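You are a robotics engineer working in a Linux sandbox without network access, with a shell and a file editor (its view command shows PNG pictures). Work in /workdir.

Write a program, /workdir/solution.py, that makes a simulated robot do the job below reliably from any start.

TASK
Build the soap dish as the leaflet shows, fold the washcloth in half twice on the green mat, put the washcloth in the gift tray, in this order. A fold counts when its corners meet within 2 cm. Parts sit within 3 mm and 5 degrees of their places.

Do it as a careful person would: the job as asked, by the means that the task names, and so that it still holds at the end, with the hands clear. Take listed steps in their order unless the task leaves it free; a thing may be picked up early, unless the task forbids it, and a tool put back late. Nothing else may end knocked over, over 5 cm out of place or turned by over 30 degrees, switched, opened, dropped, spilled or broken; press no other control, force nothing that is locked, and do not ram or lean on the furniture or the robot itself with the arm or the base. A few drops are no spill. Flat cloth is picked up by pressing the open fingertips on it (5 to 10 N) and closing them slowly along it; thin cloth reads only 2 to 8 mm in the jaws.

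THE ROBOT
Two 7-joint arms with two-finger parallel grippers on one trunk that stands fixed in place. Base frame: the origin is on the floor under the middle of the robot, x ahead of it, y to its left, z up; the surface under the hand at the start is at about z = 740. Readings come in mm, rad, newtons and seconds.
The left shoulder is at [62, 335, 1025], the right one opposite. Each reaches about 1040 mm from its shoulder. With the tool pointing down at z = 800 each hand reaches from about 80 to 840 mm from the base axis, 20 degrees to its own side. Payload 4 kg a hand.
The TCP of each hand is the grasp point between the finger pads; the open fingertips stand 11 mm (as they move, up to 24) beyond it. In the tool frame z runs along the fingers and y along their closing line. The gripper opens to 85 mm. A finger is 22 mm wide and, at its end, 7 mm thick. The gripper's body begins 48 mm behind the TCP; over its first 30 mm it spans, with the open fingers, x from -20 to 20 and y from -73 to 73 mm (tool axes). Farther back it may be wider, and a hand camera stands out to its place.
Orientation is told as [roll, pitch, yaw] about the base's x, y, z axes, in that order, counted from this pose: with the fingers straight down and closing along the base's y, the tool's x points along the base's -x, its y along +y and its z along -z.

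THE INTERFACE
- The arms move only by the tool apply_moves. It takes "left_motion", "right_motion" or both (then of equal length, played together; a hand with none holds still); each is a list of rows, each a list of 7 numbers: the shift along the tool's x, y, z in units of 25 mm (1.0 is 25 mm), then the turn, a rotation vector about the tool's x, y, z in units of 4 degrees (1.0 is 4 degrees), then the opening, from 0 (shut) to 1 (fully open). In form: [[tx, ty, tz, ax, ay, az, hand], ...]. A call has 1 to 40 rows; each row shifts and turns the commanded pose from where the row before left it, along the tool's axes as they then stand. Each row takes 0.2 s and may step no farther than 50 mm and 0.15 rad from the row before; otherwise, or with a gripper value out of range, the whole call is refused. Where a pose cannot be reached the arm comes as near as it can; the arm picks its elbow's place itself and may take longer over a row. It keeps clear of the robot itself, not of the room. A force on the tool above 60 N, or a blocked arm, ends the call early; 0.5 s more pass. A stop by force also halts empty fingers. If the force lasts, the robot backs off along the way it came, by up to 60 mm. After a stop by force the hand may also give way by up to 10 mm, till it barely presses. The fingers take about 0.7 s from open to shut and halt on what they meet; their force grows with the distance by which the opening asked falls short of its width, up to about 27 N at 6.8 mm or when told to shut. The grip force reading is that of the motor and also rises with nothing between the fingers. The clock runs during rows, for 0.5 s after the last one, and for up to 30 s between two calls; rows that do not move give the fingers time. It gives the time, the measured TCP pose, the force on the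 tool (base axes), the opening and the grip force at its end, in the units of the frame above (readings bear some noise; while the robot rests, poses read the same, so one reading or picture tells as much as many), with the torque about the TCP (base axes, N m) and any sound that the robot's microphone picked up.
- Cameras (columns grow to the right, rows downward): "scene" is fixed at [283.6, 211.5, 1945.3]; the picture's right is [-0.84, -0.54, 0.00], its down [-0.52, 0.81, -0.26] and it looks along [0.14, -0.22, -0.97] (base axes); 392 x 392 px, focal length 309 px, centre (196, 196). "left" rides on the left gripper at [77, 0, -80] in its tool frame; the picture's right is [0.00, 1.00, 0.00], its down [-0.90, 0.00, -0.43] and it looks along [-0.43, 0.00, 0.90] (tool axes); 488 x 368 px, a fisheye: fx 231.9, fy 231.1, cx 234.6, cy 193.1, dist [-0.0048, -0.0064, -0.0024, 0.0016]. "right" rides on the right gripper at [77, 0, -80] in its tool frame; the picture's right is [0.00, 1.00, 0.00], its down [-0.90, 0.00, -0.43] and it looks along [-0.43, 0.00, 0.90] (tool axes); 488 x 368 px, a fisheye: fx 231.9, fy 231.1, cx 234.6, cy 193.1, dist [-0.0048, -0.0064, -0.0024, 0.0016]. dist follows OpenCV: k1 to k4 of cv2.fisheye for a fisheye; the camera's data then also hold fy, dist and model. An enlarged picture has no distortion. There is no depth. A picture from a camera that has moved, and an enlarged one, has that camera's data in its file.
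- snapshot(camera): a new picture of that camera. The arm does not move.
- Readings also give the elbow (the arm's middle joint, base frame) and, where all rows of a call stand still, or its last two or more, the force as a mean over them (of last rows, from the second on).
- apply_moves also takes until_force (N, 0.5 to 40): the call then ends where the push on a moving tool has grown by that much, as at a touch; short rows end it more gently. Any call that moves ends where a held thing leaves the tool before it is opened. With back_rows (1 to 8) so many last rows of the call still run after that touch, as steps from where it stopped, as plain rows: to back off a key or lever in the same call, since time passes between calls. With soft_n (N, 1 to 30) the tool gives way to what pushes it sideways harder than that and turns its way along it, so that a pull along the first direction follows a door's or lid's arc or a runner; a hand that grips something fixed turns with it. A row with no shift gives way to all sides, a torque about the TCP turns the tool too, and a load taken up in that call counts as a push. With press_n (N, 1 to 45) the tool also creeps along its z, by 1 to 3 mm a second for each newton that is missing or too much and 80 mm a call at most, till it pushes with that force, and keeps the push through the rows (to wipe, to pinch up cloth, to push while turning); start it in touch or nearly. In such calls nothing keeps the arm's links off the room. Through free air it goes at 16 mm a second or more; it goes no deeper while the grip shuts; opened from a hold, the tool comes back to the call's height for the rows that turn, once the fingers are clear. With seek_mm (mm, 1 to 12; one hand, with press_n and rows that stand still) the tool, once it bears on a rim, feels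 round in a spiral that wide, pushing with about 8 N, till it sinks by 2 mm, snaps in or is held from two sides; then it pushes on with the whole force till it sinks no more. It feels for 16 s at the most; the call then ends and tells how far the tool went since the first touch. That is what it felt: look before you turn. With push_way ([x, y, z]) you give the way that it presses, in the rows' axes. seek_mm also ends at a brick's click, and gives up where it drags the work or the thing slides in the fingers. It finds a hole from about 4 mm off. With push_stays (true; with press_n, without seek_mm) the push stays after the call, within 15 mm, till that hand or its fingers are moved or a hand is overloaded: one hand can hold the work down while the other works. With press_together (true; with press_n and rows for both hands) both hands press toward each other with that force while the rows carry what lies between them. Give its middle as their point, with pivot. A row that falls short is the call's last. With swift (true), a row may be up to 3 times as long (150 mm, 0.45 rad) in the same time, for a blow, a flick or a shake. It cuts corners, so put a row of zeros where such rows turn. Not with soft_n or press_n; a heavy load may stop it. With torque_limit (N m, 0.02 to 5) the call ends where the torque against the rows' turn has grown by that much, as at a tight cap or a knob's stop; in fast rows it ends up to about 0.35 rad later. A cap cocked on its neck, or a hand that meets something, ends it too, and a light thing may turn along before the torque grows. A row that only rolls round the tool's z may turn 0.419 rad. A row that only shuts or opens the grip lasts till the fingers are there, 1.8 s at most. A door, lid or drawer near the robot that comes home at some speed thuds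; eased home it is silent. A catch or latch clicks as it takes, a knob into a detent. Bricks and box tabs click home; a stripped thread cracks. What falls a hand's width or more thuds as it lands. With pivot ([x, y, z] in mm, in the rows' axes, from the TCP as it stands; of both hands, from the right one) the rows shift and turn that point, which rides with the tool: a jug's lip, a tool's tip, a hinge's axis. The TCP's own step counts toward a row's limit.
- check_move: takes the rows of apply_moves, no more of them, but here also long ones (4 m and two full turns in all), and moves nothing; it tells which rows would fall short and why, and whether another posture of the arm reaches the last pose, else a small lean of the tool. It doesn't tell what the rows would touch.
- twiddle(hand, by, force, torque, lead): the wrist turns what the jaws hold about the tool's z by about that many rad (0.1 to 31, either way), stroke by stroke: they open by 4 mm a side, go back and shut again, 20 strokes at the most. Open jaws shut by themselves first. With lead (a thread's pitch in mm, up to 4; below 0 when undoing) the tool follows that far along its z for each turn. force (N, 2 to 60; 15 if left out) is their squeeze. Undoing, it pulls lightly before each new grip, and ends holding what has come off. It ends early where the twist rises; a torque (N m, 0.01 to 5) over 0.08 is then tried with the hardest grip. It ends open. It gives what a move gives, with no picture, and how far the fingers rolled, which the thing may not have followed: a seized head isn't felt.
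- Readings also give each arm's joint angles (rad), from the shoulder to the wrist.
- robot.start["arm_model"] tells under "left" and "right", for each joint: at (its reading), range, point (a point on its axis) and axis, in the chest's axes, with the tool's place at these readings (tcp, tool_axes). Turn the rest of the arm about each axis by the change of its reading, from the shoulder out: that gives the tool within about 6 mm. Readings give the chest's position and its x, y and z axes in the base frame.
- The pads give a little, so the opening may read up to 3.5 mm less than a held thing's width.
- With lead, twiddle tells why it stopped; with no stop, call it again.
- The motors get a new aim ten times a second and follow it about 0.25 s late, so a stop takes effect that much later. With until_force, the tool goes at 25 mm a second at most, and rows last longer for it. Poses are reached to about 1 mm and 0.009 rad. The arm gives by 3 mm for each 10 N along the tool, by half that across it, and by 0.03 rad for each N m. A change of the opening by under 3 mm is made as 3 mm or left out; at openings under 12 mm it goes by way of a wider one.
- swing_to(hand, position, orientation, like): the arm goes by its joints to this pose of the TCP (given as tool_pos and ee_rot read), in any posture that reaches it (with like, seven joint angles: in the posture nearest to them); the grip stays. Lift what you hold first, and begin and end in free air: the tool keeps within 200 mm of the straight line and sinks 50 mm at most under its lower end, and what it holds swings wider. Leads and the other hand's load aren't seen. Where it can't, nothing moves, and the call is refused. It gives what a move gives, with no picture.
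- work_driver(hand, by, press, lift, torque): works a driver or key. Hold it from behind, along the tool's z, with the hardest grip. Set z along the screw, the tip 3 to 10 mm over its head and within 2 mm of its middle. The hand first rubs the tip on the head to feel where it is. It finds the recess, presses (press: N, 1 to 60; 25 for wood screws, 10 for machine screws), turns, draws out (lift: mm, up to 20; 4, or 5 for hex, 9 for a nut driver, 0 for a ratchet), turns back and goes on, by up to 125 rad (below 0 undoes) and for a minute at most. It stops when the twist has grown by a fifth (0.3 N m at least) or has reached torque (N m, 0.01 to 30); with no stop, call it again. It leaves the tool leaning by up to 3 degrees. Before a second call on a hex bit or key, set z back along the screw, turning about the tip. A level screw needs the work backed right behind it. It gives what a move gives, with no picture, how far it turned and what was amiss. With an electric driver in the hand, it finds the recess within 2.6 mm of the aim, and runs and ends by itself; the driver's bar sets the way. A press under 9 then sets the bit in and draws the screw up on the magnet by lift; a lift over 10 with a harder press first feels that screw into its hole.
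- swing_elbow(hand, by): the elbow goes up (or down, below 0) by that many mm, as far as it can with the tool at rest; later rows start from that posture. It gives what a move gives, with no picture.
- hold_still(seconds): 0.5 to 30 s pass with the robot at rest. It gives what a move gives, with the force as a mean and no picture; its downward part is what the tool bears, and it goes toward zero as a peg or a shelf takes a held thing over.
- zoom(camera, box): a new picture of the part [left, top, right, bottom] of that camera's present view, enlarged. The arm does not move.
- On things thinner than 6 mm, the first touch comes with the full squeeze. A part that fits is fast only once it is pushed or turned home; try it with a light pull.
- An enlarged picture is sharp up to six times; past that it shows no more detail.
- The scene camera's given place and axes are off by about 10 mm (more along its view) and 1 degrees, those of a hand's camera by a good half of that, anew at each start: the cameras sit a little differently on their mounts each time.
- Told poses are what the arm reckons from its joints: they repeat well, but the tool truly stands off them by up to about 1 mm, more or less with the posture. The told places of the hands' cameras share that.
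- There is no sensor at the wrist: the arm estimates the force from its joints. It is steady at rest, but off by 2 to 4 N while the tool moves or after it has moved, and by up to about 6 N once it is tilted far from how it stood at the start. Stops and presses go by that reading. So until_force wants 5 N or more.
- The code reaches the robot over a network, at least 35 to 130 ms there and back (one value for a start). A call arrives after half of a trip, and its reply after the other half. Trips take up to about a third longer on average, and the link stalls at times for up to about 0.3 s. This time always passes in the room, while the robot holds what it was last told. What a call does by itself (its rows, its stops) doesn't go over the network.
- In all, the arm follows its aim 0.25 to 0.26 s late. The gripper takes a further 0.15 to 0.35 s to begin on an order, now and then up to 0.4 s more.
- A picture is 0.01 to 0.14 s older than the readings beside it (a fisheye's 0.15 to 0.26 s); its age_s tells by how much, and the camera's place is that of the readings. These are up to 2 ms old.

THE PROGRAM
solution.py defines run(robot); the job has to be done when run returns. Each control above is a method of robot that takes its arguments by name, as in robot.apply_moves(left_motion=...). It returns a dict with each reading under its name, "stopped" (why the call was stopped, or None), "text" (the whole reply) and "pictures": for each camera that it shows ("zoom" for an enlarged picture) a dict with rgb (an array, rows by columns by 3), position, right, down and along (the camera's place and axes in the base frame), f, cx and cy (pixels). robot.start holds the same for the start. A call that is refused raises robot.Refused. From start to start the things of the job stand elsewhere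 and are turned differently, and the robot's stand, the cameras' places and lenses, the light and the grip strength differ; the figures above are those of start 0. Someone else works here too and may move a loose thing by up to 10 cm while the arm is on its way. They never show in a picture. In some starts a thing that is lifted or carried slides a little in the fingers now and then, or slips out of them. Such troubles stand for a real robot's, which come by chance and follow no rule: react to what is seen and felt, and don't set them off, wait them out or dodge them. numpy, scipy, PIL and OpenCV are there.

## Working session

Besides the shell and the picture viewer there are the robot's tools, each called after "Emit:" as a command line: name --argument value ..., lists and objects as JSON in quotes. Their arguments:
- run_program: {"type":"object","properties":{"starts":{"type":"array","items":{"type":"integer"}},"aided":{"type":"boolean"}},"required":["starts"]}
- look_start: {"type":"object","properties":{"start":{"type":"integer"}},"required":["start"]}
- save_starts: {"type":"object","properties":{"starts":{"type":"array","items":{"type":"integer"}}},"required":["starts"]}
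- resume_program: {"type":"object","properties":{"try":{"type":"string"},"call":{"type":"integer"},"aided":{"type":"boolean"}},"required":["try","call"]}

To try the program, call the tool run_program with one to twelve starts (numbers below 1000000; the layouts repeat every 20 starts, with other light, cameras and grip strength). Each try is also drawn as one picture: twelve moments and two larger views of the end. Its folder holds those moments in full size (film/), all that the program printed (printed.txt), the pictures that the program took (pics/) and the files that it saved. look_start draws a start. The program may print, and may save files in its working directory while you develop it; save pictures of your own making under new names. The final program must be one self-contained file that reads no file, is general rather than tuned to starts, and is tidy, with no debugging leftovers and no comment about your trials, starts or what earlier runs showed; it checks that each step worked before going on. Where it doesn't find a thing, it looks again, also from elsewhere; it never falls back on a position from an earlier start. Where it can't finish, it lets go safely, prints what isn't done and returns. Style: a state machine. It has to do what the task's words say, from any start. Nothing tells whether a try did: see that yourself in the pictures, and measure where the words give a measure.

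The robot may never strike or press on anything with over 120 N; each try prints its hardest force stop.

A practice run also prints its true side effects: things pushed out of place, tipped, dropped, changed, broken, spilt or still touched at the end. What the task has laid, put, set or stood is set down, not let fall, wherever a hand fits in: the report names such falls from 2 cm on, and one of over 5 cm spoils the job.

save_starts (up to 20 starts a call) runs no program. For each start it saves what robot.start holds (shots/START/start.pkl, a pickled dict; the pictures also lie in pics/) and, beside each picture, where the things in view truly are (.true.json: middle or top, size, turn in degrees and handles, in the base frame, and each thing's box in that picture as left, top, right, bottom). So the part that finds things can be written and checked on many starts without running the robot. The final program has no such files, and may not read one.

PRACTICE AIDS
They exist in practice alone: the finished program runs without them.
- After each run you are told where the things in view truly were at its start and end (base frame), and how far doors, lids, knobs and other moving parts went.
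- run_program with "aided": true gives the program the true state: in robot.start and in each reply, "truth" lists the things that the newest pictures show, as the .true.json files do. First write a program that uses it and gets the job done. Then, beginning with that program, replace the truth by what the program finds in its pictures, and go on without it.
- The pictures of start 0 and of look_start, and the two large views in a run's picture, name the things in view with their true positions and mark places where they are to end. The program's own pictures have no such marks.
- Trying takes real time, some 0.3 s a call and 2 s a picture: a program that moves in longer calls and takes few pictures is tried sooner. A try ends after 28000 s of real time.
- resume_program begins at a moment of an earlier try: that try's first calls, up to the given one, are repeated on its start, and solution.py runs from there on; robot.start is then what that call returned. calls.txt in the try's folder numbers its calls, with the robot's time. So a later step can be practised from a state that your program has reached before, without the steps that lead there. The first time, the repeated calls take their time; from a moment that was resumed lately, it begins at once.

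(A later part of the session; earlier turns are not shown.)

Emit:
run_program --starts '[140,142,143,146,149,152,153,154,155,158,141,148]' --aided true

```text
start 140: the program ran to its end; ended at 150 s after 68 calls; force stops 0; side effects: none; picture: runs/066_start140/film.png
truly, at the start (base frame, mm): soap dish frame middle [432.0, -258.0, 748.0], turned -102.0 degrees; wooden slat middle [583.0, -214.0, 754.0], turned -177.0 degrees; wooden slat middle [585.0, -252.0, 754.0], turned -177.0 degrees; wooden slat middle [587.0, -290.0, 754.0], turned -177.0 degrees; wooden slat middle [589.0, -328.0, 754.0], turned -177.0 degrees; wooden slat middle [591.0, -366.0, 754.0], turned -177.0 degrees; wooden slat middle [592.0, -404.0, 754.0], turned -177.0 degrees; violet soap bar middle [681.0, -305.0, 757.0], turned -87.0 degrees; washcloth middle [547.0, 248.0, 758.0], its own corners [[599.0, 202.0, 743.0], [500.0, 245.0, 743.0], [451.0, 346.0, 752.0], [683.0, 275.0, 745.0]], 44% lying open; green mat top [734.0, -80.0, 740.0], turned 90.0 degrees; gift tray top [634.0, -307.0, 745.0], turned -87.0 degrees; gift tray middle [634.0, -307.0, 752.0], turned -87.0 degrees
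truly, at the end (base frame, mm): soap dish frame middle [432.0, -258.0, 748.0], turned -102.0 degrees; wooden slat middle [583.0, -214.0, 754.0], turned -177.0 degrees; wooden slat middle [585.0, -252.0, 754.0], turned -177.0 degrees; wooden slat middle [587.0, -290.0, 754.0], turned -177.0 degrees; wooden slat middle [589.0, -328.0, 754.0], turned -177.0 degrees; wooden slat middle [591.0, -366.0, 754.0], turned -177.0 degrees; wooden slat middle [592.0, -404.0, 754.0], turned -177.0 degrees; violet soap bar middle [681.0, -305.0, 757.0], turned -87.0 degrees; washcloth middle [442.0, -45.0, 751.0], its own corners [[370.0, -110.0, 745.0], [374.0, -67.0, 761.0], [375.0, -86.0, 755.0], [370.0, -120.0, 753.0]], 31% lying open; green mat top [734.0, -80.0, 740.0], turned 90.0 degrees; gift tray top [634.0, -307.0, 745.0], turned -87.0 degrees; gift tray middle [634.0, -307.0, 752.0], turned -87.0 degrees
RESULT 0  |[ 0 11 -8] [  0  12 -15] |spread 54/53

start 142: the program ran to its end; ended at 151 s after 68 calls; force stops 0; side effects: none; picture: runs/066_start142/film.png
truly, at the start (base frame, mm): soap dish frame middle [411.0, -317.0, 748.0], turned -86.0 degrees; wooden slat middle [729.0, -369.0, 754.0], turned 88.0 degrees; wooden slat middle [691.0, -368.0, 754.0], turned 88.0 degrees; wooden slat middle [653.0, -367.0, 754.0], turned 88.0 degrees; wooden slat middle [615.0, -365.0, 754.0], turned 88.0 degrees; wooden slat middle [577.0, -364.0, 754.0], turned 88.0 degrees; wooden slat middle [539.0, -363.0, 754.0], turned 88.0 degrees; violet soap bar middle [630.0, -459.0, 757.0], turned 178.0 degrees; washcloth middle [625.0, 111.0, 760.0], its own corners [[663.0, 51.0, 743.0], [581.0, 117.0, 743.0], [564.0, 231.0, 749.0], [749.0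, 118.0, 745.0]], 41% lying open; green mat top [734.0, -180.0, 740.0], turned 90.0 degrees; gift tray top [632.0, -412.0, 745.0], turned 178.0 degrees; gift tray middle [632.0, -412.0, 752.0], turned 178.0 degrees; wing nut middle [661.0, -750.0, 758.0], turned 180.0 degrees; wing nut middle [661.0, -800.0, 758.0], turned 180.0 degrees
truly, at the end (base frame, mm): soap dish frame middle [411.0, -317.0, 748.0], turned -86.0 degrees; wooden slat middle [729.0, -369.0, 754.0], turned 88.0 degrees; wooden slat middle [691.0, -368.0, 754.0], turned 88.0 degrees; wooden slat middle [653.0, -367.0, 754.0], turned 88.0 degrees; wooden slat middle [615.0, -365.0, 754.0], turned 88.0 degrees; wooden slat middle [577.0, -364.0, 754.0], turned 88.0 degrees; wooden slat middle [539.0, -363.0, 754.0], turned 88.0 degrees; violet soap bar middle [630.0, -459.0, 757.0], turned 178.0 degrees; washcloth middle [447.0, -84.0, 753.0], its own corners [[377.0, -140.0, 743.0], [482.0, -45.0, 777.0], [372.0, -135.0, 755.0], [371.0, -147.0, 748.0]], 28% lying open; green mat top [734.0, -180.0, 740.0], turned 90.0 degrees; gift tray top [632.0, -412.0, 745.0], turned 178.0 degrees
RESULT 1  |[  5   7 -12] [  5   8 -13 |spread 154/1

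start 143: the program ran to its end; ended at 379 s after 159 calls; force stops 0; side effects: none; picture: runs/066_start143/film.png
truly, at the start (base frame, mm): soap dish frame middle [434.0, -207.0, 748.0], turned -100.0 degrees; wooden slat middle [574.0, -157.0, 754.0], turned 178.0 degrees; wooden slat middle [573.0, -195.0, 754.0], turned 178.0 degrees; wooden slat middle [572.0, -233.0, 754.0], turned 178.0 degrees; wooden slat middle [571.0, -271.0, 754.0], turned 178.0 degrees; wooden slat middle [570.0, -309.0, 754.0], turned 178.0 degrees; wooden slat middle [569.0, -347.0, 754.0], turned 178.0 degrees; violet soap bar middle [664.0, -255.0, 757.0], turned -92.0 degrees; washcloth middle [597.0, 313.0, 760.0], its own corners [[641.0, 257.0, 743.0], [552.0, 315.0, 743.0], [521.0, 425.0, 749.0], [722.0, 326.0, 745.0]], 41% lying open; green mat top [734.0, -30.0, 740.0], turned 90.0 degrees; gift tray top [617.0, -253.0, 745.0], turned -92.0 degrees; gift tray middle [617.0, -253.0, 752.0], turned -92.0 degrees
truly, at the end (base frame, mm): soap dish frame middle [434.0, -207.0, 748.0], turned -100.0 degrees; wooden slat middle [574.0, -157.0, 754.0], turned 178.0 degrees; wooden slat middle [573.0, -195.0, 754.0], turned 178.0 degrees; wooden slat middle [572.0, -233.0, 754.0], turned 178.0 degrees; wooden slat middle [571.0, -271.0, 754.0], turned 178.0 degrees; wooden slat middle [570.0, -309.0, 754.0], turned 178.0 degrees; wooden slat middle [569.0, -347.0, 754.0], turned 178.0 degrees; violet soap bar middle [664.0, -255.0, 757.0], turned -92.0 degrees; washcloth middle [448.0, 8.0, 752.0], its own corners [[380.0, -57.0, 750.0], [387.0, -52.0, 763.0], [383.0, -37.0, 764.0], [378.0, -46.0, 745.0]], 28% lying open; green mat top [734.0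, -30.0, 740.0], turned 90.0 degrees; gift tray top [617.0, -253.0, 745.0], turned -92.0 degrees; gift tray middle [617.0, -253.0, 752.0], turned -92.0 degrees
RESULT 2  |[ 2  8 -9] [  3   8 -11] |[  4 -12  12] [ -3 -14  12 |spread 25/20

start 146: the program ran to its end; ended at 154 s after 68 calls; force stops 0; side effects: none; picture: runs/066_start146/film.png
truly, at the start (base frame, mm): soap dish frame middle [440.0, -342.0, 748.0], turned -93.0 degrees; wooden slat middle [583.0, -227.0, 754.0], turned -167.0 degrees; wooden slat middle [592.0, -264.0, 754.0], turned -167.0 degrees; wooden slat middle [600.0, -301.0, 754.0], turned -167.0 degrees; wooden slat middle [608.0, -338.0, 754.0], turned -167.0 degrees; wooden slat middle [617.0, -376.0, 754.0], turned -167.0 degrees; wooden slat middle [625.0, -413.0, 754.0], turned -167.0 degrees; violet soap bar middle [695.0, -299.0, 757.0], turned -77.0 degrees; washcloth middle [556.0, 181.0, 759.0], its own corners [[615.0, 139.0, 743.0], [512.0, 170.0, 743.0], [454.0, 273.0, 747.0], [681.0, 227.0, 745.0]], 44% lying open; green mat top [734.0, -130.0, 740.0], turned 90.0 degrees; gift tray top [649.0, -310.0, 745.0], turned -77.0 degrees; gift tray middle [649.0, -310.0, 752.0], turned -77.0 degrees
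truly, at the end (base frame, mm): soap dish frame middle [440.0, -342.0, 748.0], turned -93.0 degrees; wooden slat middle [583.0, -227.0, 754.0], turned -167.0 degrees; wooden slat middle [592.0, -264.0, 754.0], turned -167.0 degrees; wooden slat middle [600.0, -301.0, 754.0], turned -167.0 degrees; wooden slat middle [608.0, -338.0, 754.0], turned -167.0 degrees; wooden slat middle [617.0, -376.0, 754.0], turned -167.0 degrees; wooden slat middle [625.0, -413.0, 754.0], turned -167.0 degrees; violet soap bar middle [695.0, -299.0, 757.0], turned -77.0 degrees; washcloth middle [444.0, -42.0, 753.0], its own corners [[380.0, -105.0, 743.0], [377.0, -78.0, 763.0], [381.0, -94.0, 756.0], [379.0, -115.0, 752.0]], 27% lying open; green mat top [734.0, -130.0, 740.0], turned 90.0 degrees; gift tray top [649.0, -310.0, 745.0], turned -77.0 degrees; gift tray middle [649.0, -310.0, 752.0], turned -77.0 degrees
RESULT 3  |[  1  11 -12] [  3  11 -13 |spread 39/37

start 149: the program ran to its end; ended at 155 s after 68 calls; force stops 0; side effects: none; picture: runs/066_start149/film.png
truly, at the start (base frame, mm): soap dish frame middle [384.0, -295.0, 748.0], turned -105.0 degrees; wooden slat middle [542.0, -210.0, 754.0], turned -179.0 degrees; wooden slat middle [542.0, -248.0, 754.0], turned -179.0 degrees; wooden slat middle [543.0, -286.0, 754.0], turned -179.0 degrees; wooden slat middle [544.0, -324.0, 754.0], turned -179.0 degrees; wooden slat middle [544.0, -362.0, 754.0], turned -179.0 degrees; wooden slat middle [545.0, -400.0, 754.0], turned -179.0 degrees; violet soap bar middle [636.0, -304.0, 757.0], turned -89.0 degrees; washcloth middle [515.0, 217.0, 761.0], its own corners [[556.0, 159.0, 743.0], [473.0, 228.0, 743.0], [458.0, 340.0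, 750.0], [638.0, 212.0, 745.0]], 40% lying open; green mat top [684.0, -80.0, 740.0], turned 90.0 degrees; gift tray top [589.0, -304.0, 745.0], turned -89.0 degrees; gift tray middle [589.0, -304.0, 752.0], turned -89.0 degrees; leaflet middle [831.0, -76.0, 873.0], turned -93.0 degrees
truly, at the end (base frame, mm): soap dish frame middle [384.0, -295.0, 748.0], turned -105.0 degrees; wooden slat middle [542.0, -210.0, 754.0], turned -179.0 degrees; wooden slat middle [542.0, -248.0, 754.0], turned -179.0 degrees; wooden slat middle [543.0, -286.0, 754.0], turned -179.0 degrees; wooden slat middle [544.0, -324.0, 754.0], turned -179.0 degrees; wooden slat middle [544.0, -362.0, 754.0], turned -179.0 degrees; wooden slat middle [545.0, -400.0, 754.0], turned -179.0 degrees; violet soap bar middle [636.0, -304.0, 757.0], turned -89.0 degrees; washcloth middle [425.0, -54.0, 752.0], its own corners [[360.0, -112.0, 743.0], [362.0, -104.0, 771.0], [365.0, -120.0, 761.0], [361.0, -119.0, 748.0]], 27% lying open; green mat top [684.0, -80.0, 740.0], turned 90.0 degrees; gift tray top [589.0, -304.0, 745.0], turned -89.0 degrees; gift tray middle [589.0, -304.0, 752.0], turned -89.0 degrees; wing nut middle [611.0, -650.0, 758.0], turned -180.0 degrees
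RESULT 4  |[ -3   6 -14] [  3   9 -12 |spread 29/16

start 152: the program ran to its end; ended at 175 s after 80 calls; force stops 0; side effects: none; picture: runs/066_start152/film.png
truly, at the start (base frame, mm): soap dish frame middle [420.0, -295.0, 748.0], turned -84.0 degrees; wooden slat middle [740.0, -215.0, 754.0], turned 95.0 degrees; wooden slat middle [702.0, -218.0, 754.0], turned 95.0 degrees; wooden slat middle [664.0, -221.0, 754.0], turned 95.0 degrees; wooden slat middle [626.0, -225.0, 754.0], turned 95.0 degrees; wooden slat middle [588.0, -228.0, 754.0], turned 95.0 degrees; wooden slat middle [551.0, -231.0, 754.0], turned 95.0 degrees; violet soap bar middle [653.0, -316.0, 757.0], turned -175.0 degrees; washcloth middle [608.0, 115.0, 761.0], its own corners [[644.0, 52.0, 743.0], [566.0, 126.0, 743.0], [558.0, 240.0, 747.0], [733.0, 107.0, 745.0]], 40% lying open; green mat top [734.0, -180.0, 740.0], turned 90.0 degrees; gift tray top [649.0, -269.0, 745.0], turned -175.0 degrees; gift tray middle [649.0, -269.0, 752.0], turned -175.0 degrees
truly, at the end (base frame, mm): soap dish frame middle [420.0, -295.0, 748.0], turned -84.0 degrees; wooden slat middle [740.0, -215.0, 754.0], turned 95.0 degrees; wooden slat middle [702.0, -218.0, 754.0], turned 95.0 degrees; wooden slat middle [664.0, -221.0, 754.0], turned 95.0 degrees; wooden slat middle [626.0, -225.0, 754.0], turned 95.0 degrees; wooden slat middle [588.0, -228.0, 754.0], turned 95.0 degrees; wooden slat middle [551.0, -231.0, 754.0], turned 95.0 degrees; violet soap bar middle [653.0, -316.0, 757.0], turned -175.0 degrees; washcloth middle [442.0, -28.0, 752.0], its own corners [[379.0, -86.0, 744.0], [376.0, -74.0, 769.0], [377.0, -89.0, 759.0], [377.0, -93.0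, 750.0]], 28% lying open; green mat top [734.0, -180.0, 740.0], turned 90.0 degrees; gift tray top [649.0, -269.0, 745.0], turned -175.0 degrees; gift tray middle [649.0, -269.0, 752.0], turned -175.0 degrees
RESULT 5  |[  1   7 -10] [ -2   8 -16 |spread 28/19

start 153: the program ran to its end; ended at 185 s after 82 calls; force stops 0; side effects: none; picture: runs/066_start153/film.png
truly, at the start (base frame, mm): soap dish frame middle [374.0, -292.0, 748.0], turned -117.0 degrees; wooden slat middle [528.0, -210.0, 754.0], turned -180.0 degrees; wooden slat middle [528.0, -248.0, 754.0], turned -180.0 degrees; wooden slat middle [528.0, -286.0, 754.0], turned -180.0 degrees; wooden slat middle [528.0, -324.0, 754.0], turned -180.0 degrees; wooden slat middle [528.0, -362.0, 754.0], turned -180.0 degrees; wooden slat middle [528.0, -400.0, 754.0], turned -180.0 degrees; violet soap bar middle [621.0, -305.0, 757.0], turned -90.0 degrees; washcloth middle [547.0, 229.0, 761.0], its own corners [[601.0, 184.0, 743.0], [501.0, 229.0, 743.0], [453.0, 320.0, 750.0], [668.0, 263.0, 745.0]], 39% lying open; green mat top [684.0, -80.0, 740.0], turned 90.0 degrees; gift tray top [574.0, -305.0, 745.0], turned -90.0 degrees; gift tray middle [574.0, -305.0, 752.0], turned -90.0 degrees
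truly, at the end (base frame, mm): soap dish frame middle [374.0, -292.0, 748.0], turned -117.0 degrees; wooden slat middle [528.0, -210.0, 754.0], turned -180.0 degrees; wooden slat middle [528.0, -248.0, 754.0], turned -180.0 degrees; wooden slat middle [528.0, -286.0, 754.0], turned -180.0 degrees; wooden slat middle [528.0, -324.0, 754.0], turned -180.0 degrees; wooden slat middle [528.0, -362.0, 754.0], turned -180.0 degrees; wooden slat middle [528.0, -400.0, 754.0], turned -180.0 degrees; violet soap bar middle [621.0, -305.0, 757.0], turned -90.0 degrees; washcloth middle [425.0, -38.0, 751.0], its own corners [[355.0, -109.0, 743.0], [360.0, -59.0, 762.0], [361.0, -86.0, 755.0], [355.0, -115.0, 751.0]], 30% lying open; green mat top [684.0, -80.0, 740.0], turned 90.0 degrees; gift tray top [574.0, -305.0, 745.0], turned -90.0 degrees; gift tray middle [574.0, -305.0, 752.0], turned -90.0 degrees; wing nut middle [611.0, -650.0, 758.0], turned -180.0 degrees
RESULT 0  |[ -1   6 -12] [ -1   9 -17 |spread 57/56

start 154: the program ran to its end; ended at 148 s after 68 calls; force stops 0; side effects: none; picture: runs/066_start154/film.png
truly, at the start (base frame, mm): soap dish frame middle [377.0, -307.0, 748.0], turned 67.0 degrees; wooden slat middle [667.0, -502.0, 754.0], turned 11.0 degrees; wooden slat middle [660.0, -465.0, 754.0], turned 11.0 degrees; wooden slat middle [653.0, -427.0, 754.0], turned 11.0 degrees; wooden slat middle [646.0, -390.0, 754.0], turned 11.0 degrees; wooden slat middle [639.0, -352.0, 754.0], turned 11.0 degrees; wooden slat middle [632.0, -315.0, 754.0], turned 11.0 degrees; violet soap bar middle [558.0, -426.0, 757.0], turned 101.0 degrees; washcloth middle [492.0, 148.0, 760.0], its own corners [[525.0, 86.0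, 743.0], [447.0, 159.0, 743.0], [440.0, 275.0, 748.0], [615.0, 151.0, 745.0]], 41% lying open; green mat top [684.0, -180.0, 740.0], turned 90.0 degrees; gift tray top [604.0, -417.0, 745.0], turned 101.0 degrees; gift tray middle [604.0, -417.0, 752.0], turned 101.0 degrees; wing nut middle [611.0, -750.0, 758.0], turned -180.0 degrees; leaflet middle [906.0, -95.0, 873.0], turned -80.0 degrees
truly, at the end (base frame, mm): soap dish frame middle [377.0, -307.0, 748.0], turned 67.0 degrees; wooden slat middle [667.0, -502.0, 754.0], turned 11.0 degrees; wooden slat middle [660.0, -465.0, 754.0], turned 11.0 degrees; wooden slat middle [653.0, -427.0, 754.0], turned 11.0 degrees; wooden slat middle [646.0, -390.0, 754.0], turned 11.0 degrees; wooden slat middle [639.0, -352.0, 754.0], turned 11.0 degrees; wooden slat middle [632.0, -315.0, 754.0], turned 11.0 degrees; violet soap bar middle [558.0, -426.0, 757.0], turned 101.0 degrees; washcloth middle [423.0, -86.0, 752.0], its own corners [[356.0, -136.0, 743.0], [351.0, -122.0, 765.0], [350.0, -141.0, 754.0], [353.0, -146.0, 749.0]], 28% lying open; green mat top [684.0, -180.0, 740.0], turned 90.0 degrees; gift tray top [604.0, -417.0, 745.0], turned 101.0 degrees
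RESULT 1  |[  1  10 -10] [  2   9 -12 |spread 29/24

start 155: the program ran to its end; ended at 151 s after 68 calls; force stops 0; side effects: none; picture: runs/066_start155/film.png
truly, at the start (base frame, mm): soap dish frame middle [370.0, -263.0, 748.0], turned -112.0 degrees; wooden slat middle [526.0, -215.0, 754.0], turned 178.0 degrees; wooden slat middle [525.0, -253.0, 754.0], turned 178.0 degrees; wooden slat middle [524.0, -291.0, 754.0], turned 178.0 degrees; wooden slat middle [522.0, -329.0, 754.0], turned 178.0 degrees; wooden slat middle [521.0, -367.0, 754.0], turned 178.0 degrees; wooden slat middle [520.0, -405.0, 754.0], turned 178.0 degrees; violet soap bar middle [616.0, -313.0, 757.0], turned -92.0 degrees; washcloth middle [486.0, 221.0, 760.0], its own corners [[506.0, 152.0, 743.0], [423.0, 248.0, 744.0], [451.0, 346.0, 743.0], [595.0, 173.0, 744.0]], 38% lying open; green mat top [684.0, -80.0, 740.0], turned 90.0 degrees; gift tray top [569.0, -312.0, 745.0], turned -92.0 degrees; gift tray middle [569.0, -312.0, 752.0], turned -92.0 degrees; wing nut middle [611.0, -650.0, 758.0], turned -180.0 degrees
truly, at the end (base frame, mm): soap dish frame middle [370.0, -263.0, 748.0], turned -112.0 degrees; wooden slat middle [526.0, -215.0, 754.0], turned 178.0 degrees; wooden slat middle [525.0, -253.0, 754.0], turned 178.0 degrees; wooden slat middle [524.0, -291.0, 754.0], turned 178.0 degrees; wooden slat middle [522.0, -329.0, 754.0], turned 178.0 degrees; wooden slat middle [521.0, -367.0, 754.0], turned 178.0 degrees; wooden slat middle [520.0, -405.0, 754.0], turned 178.0 degrees; violet soap bar middle [616.0, -313.0, 757.0], turned -92.0 degrees; washcloth middle [433.0, -63.0, 753.0], its own corners [[367.0, -114.0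, 745.0], [367.0, -110.0, 762.0], [367.0, -125.0, 759.0], [367.0, -122.0, 751.0]], 27% lying open; green mat top [684.0, -80.0, 740.0], turned 90.0 degrees; gift tray top [569.0, -312.0, 745.0], turned -92.0 degrees; gift tray middle [569.0, -312.0, 752.0], turned -92.0 degrees; wing nut middle [611.0, -650.0, 758.0], turned -180.0 degrees
RESULT 2  |[-1  8 -7] [  4  11 -14] |spread 18/15

start 158: the program ran to its end; ended at 228 s after 102 calls; force stops 0; side effects: none; picture: runs/066_start158/film.png
truly, at the start (base frame, mm): soap dish frame middle [417.0, -390.0, 748.0], turned -91.0 degrees; wooden slat middle [538.0, -267.0, 754.0], turned -179.0 degrees; wooden slat middle [538.0, -305.0, 754.0], turned -179.0 degrees; wooden slat middle [539.0, -343.0, 754.0], turned -179.0 degrees; wooden slat middle [539.0, -381.0, 754.0], turned -179.0 degrees; wooden slat middle [540.0, -419.0, 754.0], turned -179.0 degrees; wooden slat middle [540.0, -457.0, 754.0], turned -179.0 degrees; violet soap bar middle [632.0, -361.0, 757.0], turned -89.0 degrees; washcloth middle [536.0, 154.0, 760.0], its own corners [[582.0, 102.0, 743.0], [490.0, 160.0, 743.0], [465.0, 269.0, 751.0], [663.0, 158.0, 744.0]], 41% lying open; green mat top [684.0, -130.0, 740.0], turned 90.0 degrees; gift tray top [585.0, -361.0, 745.0], turned -89.0 degrees; gift tray middle [585.0, -361.0, 752.0], turned -89.0 degrees
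truly, at the end (base frame, mm): soap dish frame middle [417.0, -390.0, 748.0], turned -91.0 degrees; wooden slat middle [538.0, -267.0, 754.0], turned -179.0 degrees; wooden slat middle [538.0, -305.0, 754.0], turned -179.0 degrees; wooden slat middle [539.0, -343.0, 754.0], turned -179.0 degrees; wooden slat middle [539.0, -381.0, 754.0], turned -179.0 degrees; wooden slat middle [540.0, -419.0, 754.0], turned -179.0 degrees; wooden slat middle [540.0, -457.0, 754.0], turned -179.0 degrees; violet soap bar middle [632.0, -361.0, 757.0], turned -89.0 degrees; washcloth middle [416.0, -80.0, 752.0], its own corners [[347.0, -140.0, 746.0], [352.0, -117.0, 761.0], [351.0, -130.0, 757.0], [345.0, -149.0, 753.0]], 29% lying open; green mat top [684.0, -130.0, 740.0], turned 90.0 degrees; gift tray top [585.0, -361.0, 745.0], turned -89.0 degrees; gift tray middle [585.0, -361.0, 752.0], turned -89.0 degrees
RESULT 3  |[ 1  9 -8] [  0   9 -15] |[ 1  9 -8] [  0   9 -15] |[ 1  9 -8] [  0   9 -15] |[ 1  9 -8] [  0   9 -15] |spread 34/33

start 141: the program ran to its end; ended at 145 s after 68 calls; force stops 0; side effects: none; picture: runs/066_start141/film.png
truly, at the start (base frame, mm): soap dish frame middle [333.0, -227.0, 748.0], turned -94.0 degrees; wooden slat middle [530.0, -197.0, 754.0], turned 168.0 degrees; wooden slat middle [522.0, -235.0, 754.0], turned 168.0 degrees; wooden slat middle [515.0, -272.0, 754.0], turned 168.0 degrees; wooden slat middle [507.0, -309.0, 754.0], turned 168.0 degrees; wooden slat middle [500.0, -346.0, 754.0], turned 168.0 degrees; wooden slat middle [492.0, -384.0, 754.0], turned 168.0 degrees; violet soap bar middle [602.0, -309.0, 757.0], turned -102.0 degrees; washcloth middle [467.0, 223.0, 758.0], its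 own corners [[523.0, 183.0, 743.0], [420.0, 212.0, 743.0], [359.0, 307.0, 748.0], [596.0, 271.0, 744.0]], 44% lying open; green mat top [634.0, -80.0, 740.0], turned 90.0 degrees; gift tray top [556.0, -300.0, 745.0], turned -102.0 degrees; gift tray middle [556.0, -300.0, 752.0], turned -102.0 degrees; wing nut middle [561.0, -650.0, 758.0], turned -180.0 degrees; short wall middle [709.0, -650.0, 773.0], turned -180.0 degrees; wing nut middle [561.0, -700.0, 758.0], turned -180.0 degrees; leaflet middle [845.0, -6.0, 873.0], turned -86.0 degrees
truly, at the end (base frame, mm): soap dish frame middle [333.0, -227.0, 748.0], turned -94.0 degrees; wooden slat middle [530.0, -197.0, 754.0], turned 168.0 degrees; wooden slat middle [522.0, -235.0, 754.0], turned 168.0 degrees; wooden slat middle [515.0, -272.0, 754.0], turned 168.0 degrees; wooden slat middle [507.0, -309.0, 754.0], turned 168.0 degrees; wooden slat middle [500.0, -346.0, 754.0], turned 168.0 degrees; wooden slat middle [492.0, -384.0, 754.0], turned 168.0 degrees; violet soap bar middle [602.0, -309.0, 757.0], turned -102.0 degrees; washcloth middle [428.0, -31.0, 752.0], its own corners [[368.0, -89.0, 743.0], [363.0, -79.0, 772.0], [365.0, -98.0, 759.0], [363.0, -96.0, 748.0]], 28% lying open; green mat top [634.0, -80.0, 740.0], turned 90.0 degrees; gift tray top [556.0, -300.0, 745.0], turned -102.0 degrees; gift tray middle [556.0, -300.0, 752.0], turned -102.0 degrees; wing nut middle [561.0, -650.0, 758.0], turned -180.0 degrees
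RESULT 4  |[  5   7 -11] [  0   7 -15 |spread 31/19

start 148: the program ran to its end; ended at 150 s after 68 calls; force stops 0; side effects: none; picture: runs/066_start148/film.png
truly, at the start (base frame, mm): soap dish frame middle [332.0, -293.0, 748.0], turned -84.0 degrees; wooden slat middle [486.0, -311.0, 754.0], turned 179.0 degrees; wooden slat middle [485.0, -349.0, 754.0], turned 179.0 degrees; wooden slat middle [485.0, -387.0, 754.0], turned 179.0 degrees; wooden slat middle [484.0, -425.0, 754.0], turned 179.0 degrees; wooden slat middle [484.0, -463.0, 754.0], turned 179.0 degrees; wooden slat middle [483.0, -501.0, 754.0], turned 179.0 degrees; violet soap bar middle [577.0, -407.0, 757.0], turned -91.0 degrees; washcloth middle [504.0, 182.0, 759.0], its own corners [[553.0, 131.0, 743.0], [456.0, 179.0, 743.0], [421.0, 283.0, 749.0], [627.0, 210.0, 745.0]], 42% lying open; green mat top [634.0, -180.0, 740.0], turned 90.0 degrees; gift tray top [530.0, -407.0, 745.0], turned -91.0 degrees; gift tray middle [530.0, -407.0, 752.0], turned -91.0 degrees; wing nut middle [561.0, -750.0, 758.0], turned -180.0 degrees; wing nut middle [561.0, -800.0, 758.0], turned -180.0 degrees; short wall middle [709.0, -750.0, 773.0], turned -180.0 degrees; short wall middle [709.0, -800.0, 773.0], turned -180.0 degrees
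truly, at the end (base frame, mm): soap dish frame middle [332.0, -293.0, 748.0], turned -84.0 degrees; wooden slat middle [486.0, -311.0, 754.0], turned 179.0 degrees; wooden slat middle [485.0, -349.0, 754.0], turned 179.0 degrees; wooden slat middle [485.0, -387.0, 754.0], turned 179.0 degrees; wooden slat middle [484.0, -425.0, 754.0], turned 179.0 degrees; wooden slat middle [484.0, -463.0, 754.0], turned 179.0 degrees; wooden slat middle [483.0, -501.0, 754.0], turned 179.0 degrees; violet soap bar middle [577.0, -407.0, 757.0], turned -91.0 degrees; washcloth middle [418.0, -83.0, 752.0], its own corners [[355.0, -137.0, 744.0], [355.0, -131.0, 772.0], [356.0, -147.0, 758.0], [351.0, -147.0, 751.0]], 27% lying open; green mat top [634.0, -180.0, 740.0], turned 90.0 degrees; gift tray top [530.0, -407.0, 745.0], turned -91.0 degrees; gift tray middle [530.0, -407.0, 752.0], turned -91.0 degrees
RESULT 5  |[  3   9 -12] [  1   8 -14 |spread 29/16
```

```bash
cd /workdir; python3 dev/fs.py 066
```

```text
140: o o
   o03 F1 R 0,11 L 0,12 sl 15,-6 | w4.8/2.7 a 0,10 41 -4,-43,16 b -1,19 T29 sl 6,11 S53 X[133 157 128 142] 7.8 SH
141: o o
   o03 F1 R 5,7 L 0,7 sl 13,-8 | w11.5/10.7 a 5,7 41 5,-10,29 b -2,19 T26 sl 1,2 S19
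142: o o
   o03 F1 R 5,7 L 5,8 sl 19,-9 | w4.0/3.6 a 6,7 41 -105,-95,34 b 110,90 T151 sl 3,1 S151
143: o o
   o03 F1 R 2,8 L 3,8 sl 17,-7 X[133 272 126 269] 3.6 o o o o o SH o
   o30 F1 R -4,12 L 3,14 sl 13,-11 | w8.8/7.7 a -2,11 41 -5,-9,19 b -4,15 T27 sl 4,3 S20
146: o o
   o03 F1 R 1,11 L 3,11 sl 15,-6 | w8.0/5.2 a 1,10 41 3,-27,20 b -4,16 T26 sl 0,15 S37
148: o o
   o03 F1 R 3,9 L 1,8 sl 12,-6 | w6.9/6.3 a 4,10 41 0,-6,28 b -1,16 T26 sl 1,3 S16
149: o o
   o03 F1 R -3,6 L 3,9 sl 16,-5 | w7.1/12.5 a -1,7 41 -2,-8,28 b -3,16 T23 sl 0,0 S16
152: o o o
   o03 F1 R 1,7 L -2,8 sl 14,-3 | w12.0/11.2 a 2,7 41 3,-12,25 b -1,15 T22 sl 0,6 S19
153: o o o
   o03 F1 R -1,6 L -1,9 sl 13,-7 | w4.0/2.9 a 0,6 41 -5,-50,19 b -1,27 T33 sl 4,14 S56 X[131 158 129 143] 4.3 SH
154: o o
   o03 F1 R 1,10 L 2,9 sl 14,-8 | w4.8/3.7 a 3,10 41 5,-14,22 b 1,19 T29 sl -1,0 S24
155: o o
   o03 F1 R -1,8 L 4,11 sl 15,-9 | w7.5/7.5 a 0,8 41 0,-4,17 b 0,15 T23 sl 2,3 S15
158: o o
   o03 F1 R 1,9 L 0,9 sl 15,-8
   o03 F1 R 1,9 L 0,9 sl 15,-8
   o03 F1 R 1,9 L 0,9 sl 15,-8
   o03 F1 R 1,9 L 0,9 sl 15,-8 | w6.8/6.0 a 2,9 41 -5,-23,15 b 1,13 T22 sl 5,9 S33 X[131 146 132 140] 4.4 SH
```

```bash
cd /workdir; ls; ls src dev; wc -l src/*; cat dev/build.sh
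```

```text
__pycache__
dev
pics
runs
shots
solution.py
src
src_bak_0910
src_bak_1250
src_bak_1405
src_bak_1450
src_bak_1610
src_bak_1750
start0
v
dev:
base.py
blank.png
build.sh
c1.py
c2.py
c3.py
c4.py
c5.py
c6.py
c7.py
c8.py
cl.sh
cm.sh
col.py
colstat.py
cz.py
e1.py
e10.py
e11.py
e2.py
e3.py
e4.py
e5.py
e6.py
e7.py
e8.py
e9.py
edge.py
edge2.py
f2.py
ff.sh
fitframe.py
fitframe2.py
fitframe3.py
fl.sh
fs.py
grid1.py
hem.py
hem2.py
hem3.py
hm.py
hook.py
hv.py
lg.sh
lump.py
m.sh
mont.py
off.py
p1.py
p2.py
pk.py
pk.sh
r.py
r2.py
seat.py
sn.sh
st.py
stage.py
t1.py
t2.py
t3.py
t4.py
t5.py
tilt.py
tl.py
tr.py
tt.py
tv.py
v.py

src:
s10_head.py
s15_world.py
s20_vision.py
s25_plan.py
s27_shapes.py
s30_arms.py
s40_dish.py
s50_outline.py
s60_cloth.py
s90_job.py
   72 src/s10_head.py
   26 src/s15_world.py
  129 src/s20_vision.py
   89 src/s25_plan.py
  195 src/s27_shapes.py
  157 src/s30_arms.py
  402 src/s40_dish.py
  129 src/s50_outline.py
  425 src/s60_cloth.py
   84 src/s90_job.py
 1708 total
#!/bin/bash
# build.sh [extra files...] : dev build; build.sh final : stripped
cd /workdir
if [ "$1" == final ]; then cat src/s*.py | grep -v '#DEV' | cat -s > /tmp/f.py; python3 dev/tidy.py /tmp/f.py > solution.py; else cat src/s*.py "$@" > solution.py; fi
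python3 -m py_compile solution.py
```

```bash
cd /workdir; cat src/s10_head* src/s15_world* src/s20_vision*
```

```text
"""Builds the soap dish, folds the washcloth in half twice and lays it in the gift tray.

Lengths are mm and angles rad, in the robot's base frame.
A pose is [x, y, z, roll, pitch, yaw].
"""
import copy
import itertools
import math
from collections import namedtuple

import cv2
import numpy as np
from scipy import ndimage
from scipy.optimize import least_squares
from scipy.spatial.transform import Rotation

PI = math.pi


# ---------------------------------------------------------------- geometry

def pose(x, y, z, yaw=0.0, pitch=0.0, roll=0.0):
    return np.array([x, y, z, roll, pitch, yaw], float)


def raised(place, height):
    return place + pose(0, 0, height)


def axes_of(place):
    """The axes of a thing at this pose, as columns."""
    return Rotation.from_euler('xyz', place[3:]).as_matrix()


def tool_axes(place):
    """The axes of a tool at this pose, as columns."""
    return axes_of(place) * [-1, 1, -1]


def unit(angle):
    return np.array([math.cos(angle), math.sin(angle)])


def heading(vector):
    return math.atan2(vector[1], vector[0])


def wrap(angle, period=2 * PI):
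    return (angle + period / 2) % period - period / 2


def turned(vector, angle):
    c, s = unit(angle)
    return np.asarray(vector) @ np.array([[c, s], [-s, c]])


def length(vector):
    return np.linalg.norm(vector, axis=-1)


def placed(points, place):
    """Points given in a thing's own axes, in the base frame."""
    return points @ axes_of(place).T + place[:3]


def follow(place, start, end):
    """Where a pose goes that is fixed to a thing which moves from start to end."""
    turn = axes_of(end) @ axes_of(start).T
    roll, pitch, yaw = Rotation.from_matrix(turn @ axes_of(place)).as_euler('xyz')
    rough = place[5] + end[5] - start[5]
    return pose(*(end[:3] + turn @ (place[:3] - start[:3])), rough + wrap(yaw - rough), pitch, roll)


# ---------------------------------------------------------------- the robot and the table

HANDS = ('left', 'right')
SIDE = {'left': 1, 'right': -1}
SHOULDER = {hand: np.array([62.0, 335.0 * SIDE[hand], 1025.0]) for hand in HANDS}
ARM_FOLDED = 250.0              # shoulder to wrist, at the least
ARM_REACH = 712.0               # ... and at the most
HAND_LENGTH = 310.0             # wrist to TCP
FULL_WIDTH = 85.0
CAMERA = np.array([77.0, 0.0, -80.0])
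CAMERA_AXES = np.array([[0.0, 1.0, 0.0], [-0.902, 0.0, -0.431], [-0.431, 0.0, 0.902]]).T

MAT = 740.0
MAT_TINT = (-0.36, -0.13)
MAT_GRID = np.array([48.67, 50.53])


def tip_depth(width):
    """How far the fingertips stand beyond the TCP at this opening."""
    return 24.0 - 13.0 * (width / FULL_WIDTH) ** 2.5


class Trouble(Exception):
    """The job can't go on."""


# ---------------------------------------------------------------- pictures

def tints(rgb):
    """Redness and blueness against green; neither changes in shade."""
    logs = np.log(np.asarray(rgb, np.float32) + 3)
    return logs[..., 0] - logs[..., 1], logs[..., 2] - logs[..., 1]


def is_green(rgb):
    red, blue = tints(rgb)
    return (red < -0.15) & (blue < 0.1)


def is_brown(rgb):
    """The frame's colour, also where it is so bright that its red is clipped."""
    red, blue = tints(rgb)
    return (red > np.where((rgb[..., 0] > 225) & (rgb[..., 1] > 175), 0.2, 0.26)) & (blue < -0.15)


def is_tan(rgb):
    red, blue = tints(rgb)
    return (red > -0.02) & (red < 0.28) & (red - blue > 0.26) & (blue < -0.15) & (rgb[..., 1] > 30)


def is_violet(rgb):
    red, blue = tints(rgb)
    return (red > 0.08) & (blue > 0.2)


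def is_pink(rgb):
    red, blue = tints(rgb)
    return (red > 0.12) & (blue > -0.13) & (blue < 0.7 * red) & (rgb[..., 0] > 40)


def is_glaring(rgb):
    """The cloth's colour where it is so bright that its red is clipped."""
    red, blue = tints(rgb)
    return (rgb[..., 1] > 175) & (red > -0.08) & (blue > -0.08)


def is_white(rgb):
    red, blue = tints(rgb)
    return (red > -0.12) & (red < 0.13) & (abs(blue + 0.04) < 0.14) & (rgb[..., 1] > 60)


def is_pale(rgb):
    """A slat's colour, also where it glares."""
    red, blue = tints(rgb)
    return is_tan(rgb) & ~is_brown(rgb) | (rgb[..., 1] > 190) & (red > -0.12) & (red < 0.2) & (blue < 0.1)


def is_part(rgb):
    return is_pale(rgb) | is_violet(rgb)


def is_goods(rgb):
    return is_tan(rgb) | is_violet(rgb) | is_pink(rgb)


def is_nothing(rgb):
    return np.zeros(rgb.shape[:-1], bool)


def rays_meet(boxes, eye, points):
    """Which rays from the eye through the points meet any of the boxes."""
    rays = (points - eye)[:, None, :]
    rays = np.where(abs(rays) < 1e-9, 1e-9, rays)
    first, second = (boxes[:, 0] - eye) / rays, (boxes[:, 1] - eye) / rays
    enter, leave = np.minimum(first, second).max(2), np.maximum(first, second).min(2)
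    return ((enter < leave) & (leave > 0)).any(1)


class View:
    """An enlarged picture with its camera and the gripper before it.

    mount is the camera's true shift and turn from its told place; gains undo its colour cast.
    """

    def __init__(self, picture, mount, gains, tool, width):
        self.tool, self.width = tool, width
        self.rgb = cv2.GaussianBlur(picture['rgb'].astype(np.float32), (0, 0), 0.6) * gains
        self.focal = picture['f']
        self.centre = np.array([picture['cx'], picture['cy']]) - 0.5
        self.told_eye = np.array(picture['position'], float)
        self.told_axes = np.column_stack([picture['right'], picture['down'], picture['along']])
        self.remount(mount)

    def remount(self, mount):
        self.eye = self.told_eye + self.told_axes @ mount[:3]
        self.axes = self.told_axes @ Rotation.from_rotvec(mount[3:]).as_matrix()

    def project(self, points):
        local = (points - self.eye) @ self.axes
        return self.centre + self.focal * local[..., :2] / np.maximum(local[..., 2:], 1.0)

    def shows(self, points):
        """Which points lie within the picture."""
        pixels = self.project(points)
        return ((pixels > 4) & (pixels < np.array(self.rgb.shape[1::-1]) - 5)).all(-1)

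    def on_level(self, pixels, z):
        """Where the rays through these pixels meet the level z."""
        rays = np.column_stack([(pixels - self.centre) / self.focal, np.ones(len(pixels))]) @ self.axes.T
        return self.eye + rays * (z - self.eye[2]) / rays[:, 2:]

    def behind_fingers(self, points):
        """Which points the camera's own gripper hides."""
        axes, inner, tip = tool_axes(self.tool), self.width / 2 - 0.3, tip_depth(self.width) + 2
        boxes = [[[-12.5, side * inner, -100], [12.5, side * (inner + 14), tip]] for side in (-1, 1)]
        boxes += [[[-20, side * (inner + 2), -100], [20, side * 80, tip - 35]] for side in (-1, 1)]
        boxes.append([[-40, -40, -150], [22, 40, -46]])
        return rays_meet(np.sort(boxes, axis=1), (self.eye - self.tool[:3]) @ axes, (points - self.tool[:3]) @ axes)

    def without(self, parts):
        """This view with the parts blanked out."""
        hidden = np.zeros(self.rgb.shape[:2], np.uint8)
        for shape, place in parts:
            corners = placed(shape.points + 1.5 * np.sign(shape.points), place)
            cv2.fillConvexPoly(hidden, cv2.convexHull(self.project(corners).round().astype(np.int32)), 1)
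        view = copy.copy(self)
        view.rgb = np.where(hidden[..., None], np.float32('nan'), self.rgb)
        return view

    def colours(self, pixels):
        """The colours at these pixels; black outside the picture."""
        grid = pixels.astype(np.float32)
        return cv2.remap(self.rgb, grid[..., 0], grid[..., 1], cv2.INTER_LINEAR)
```

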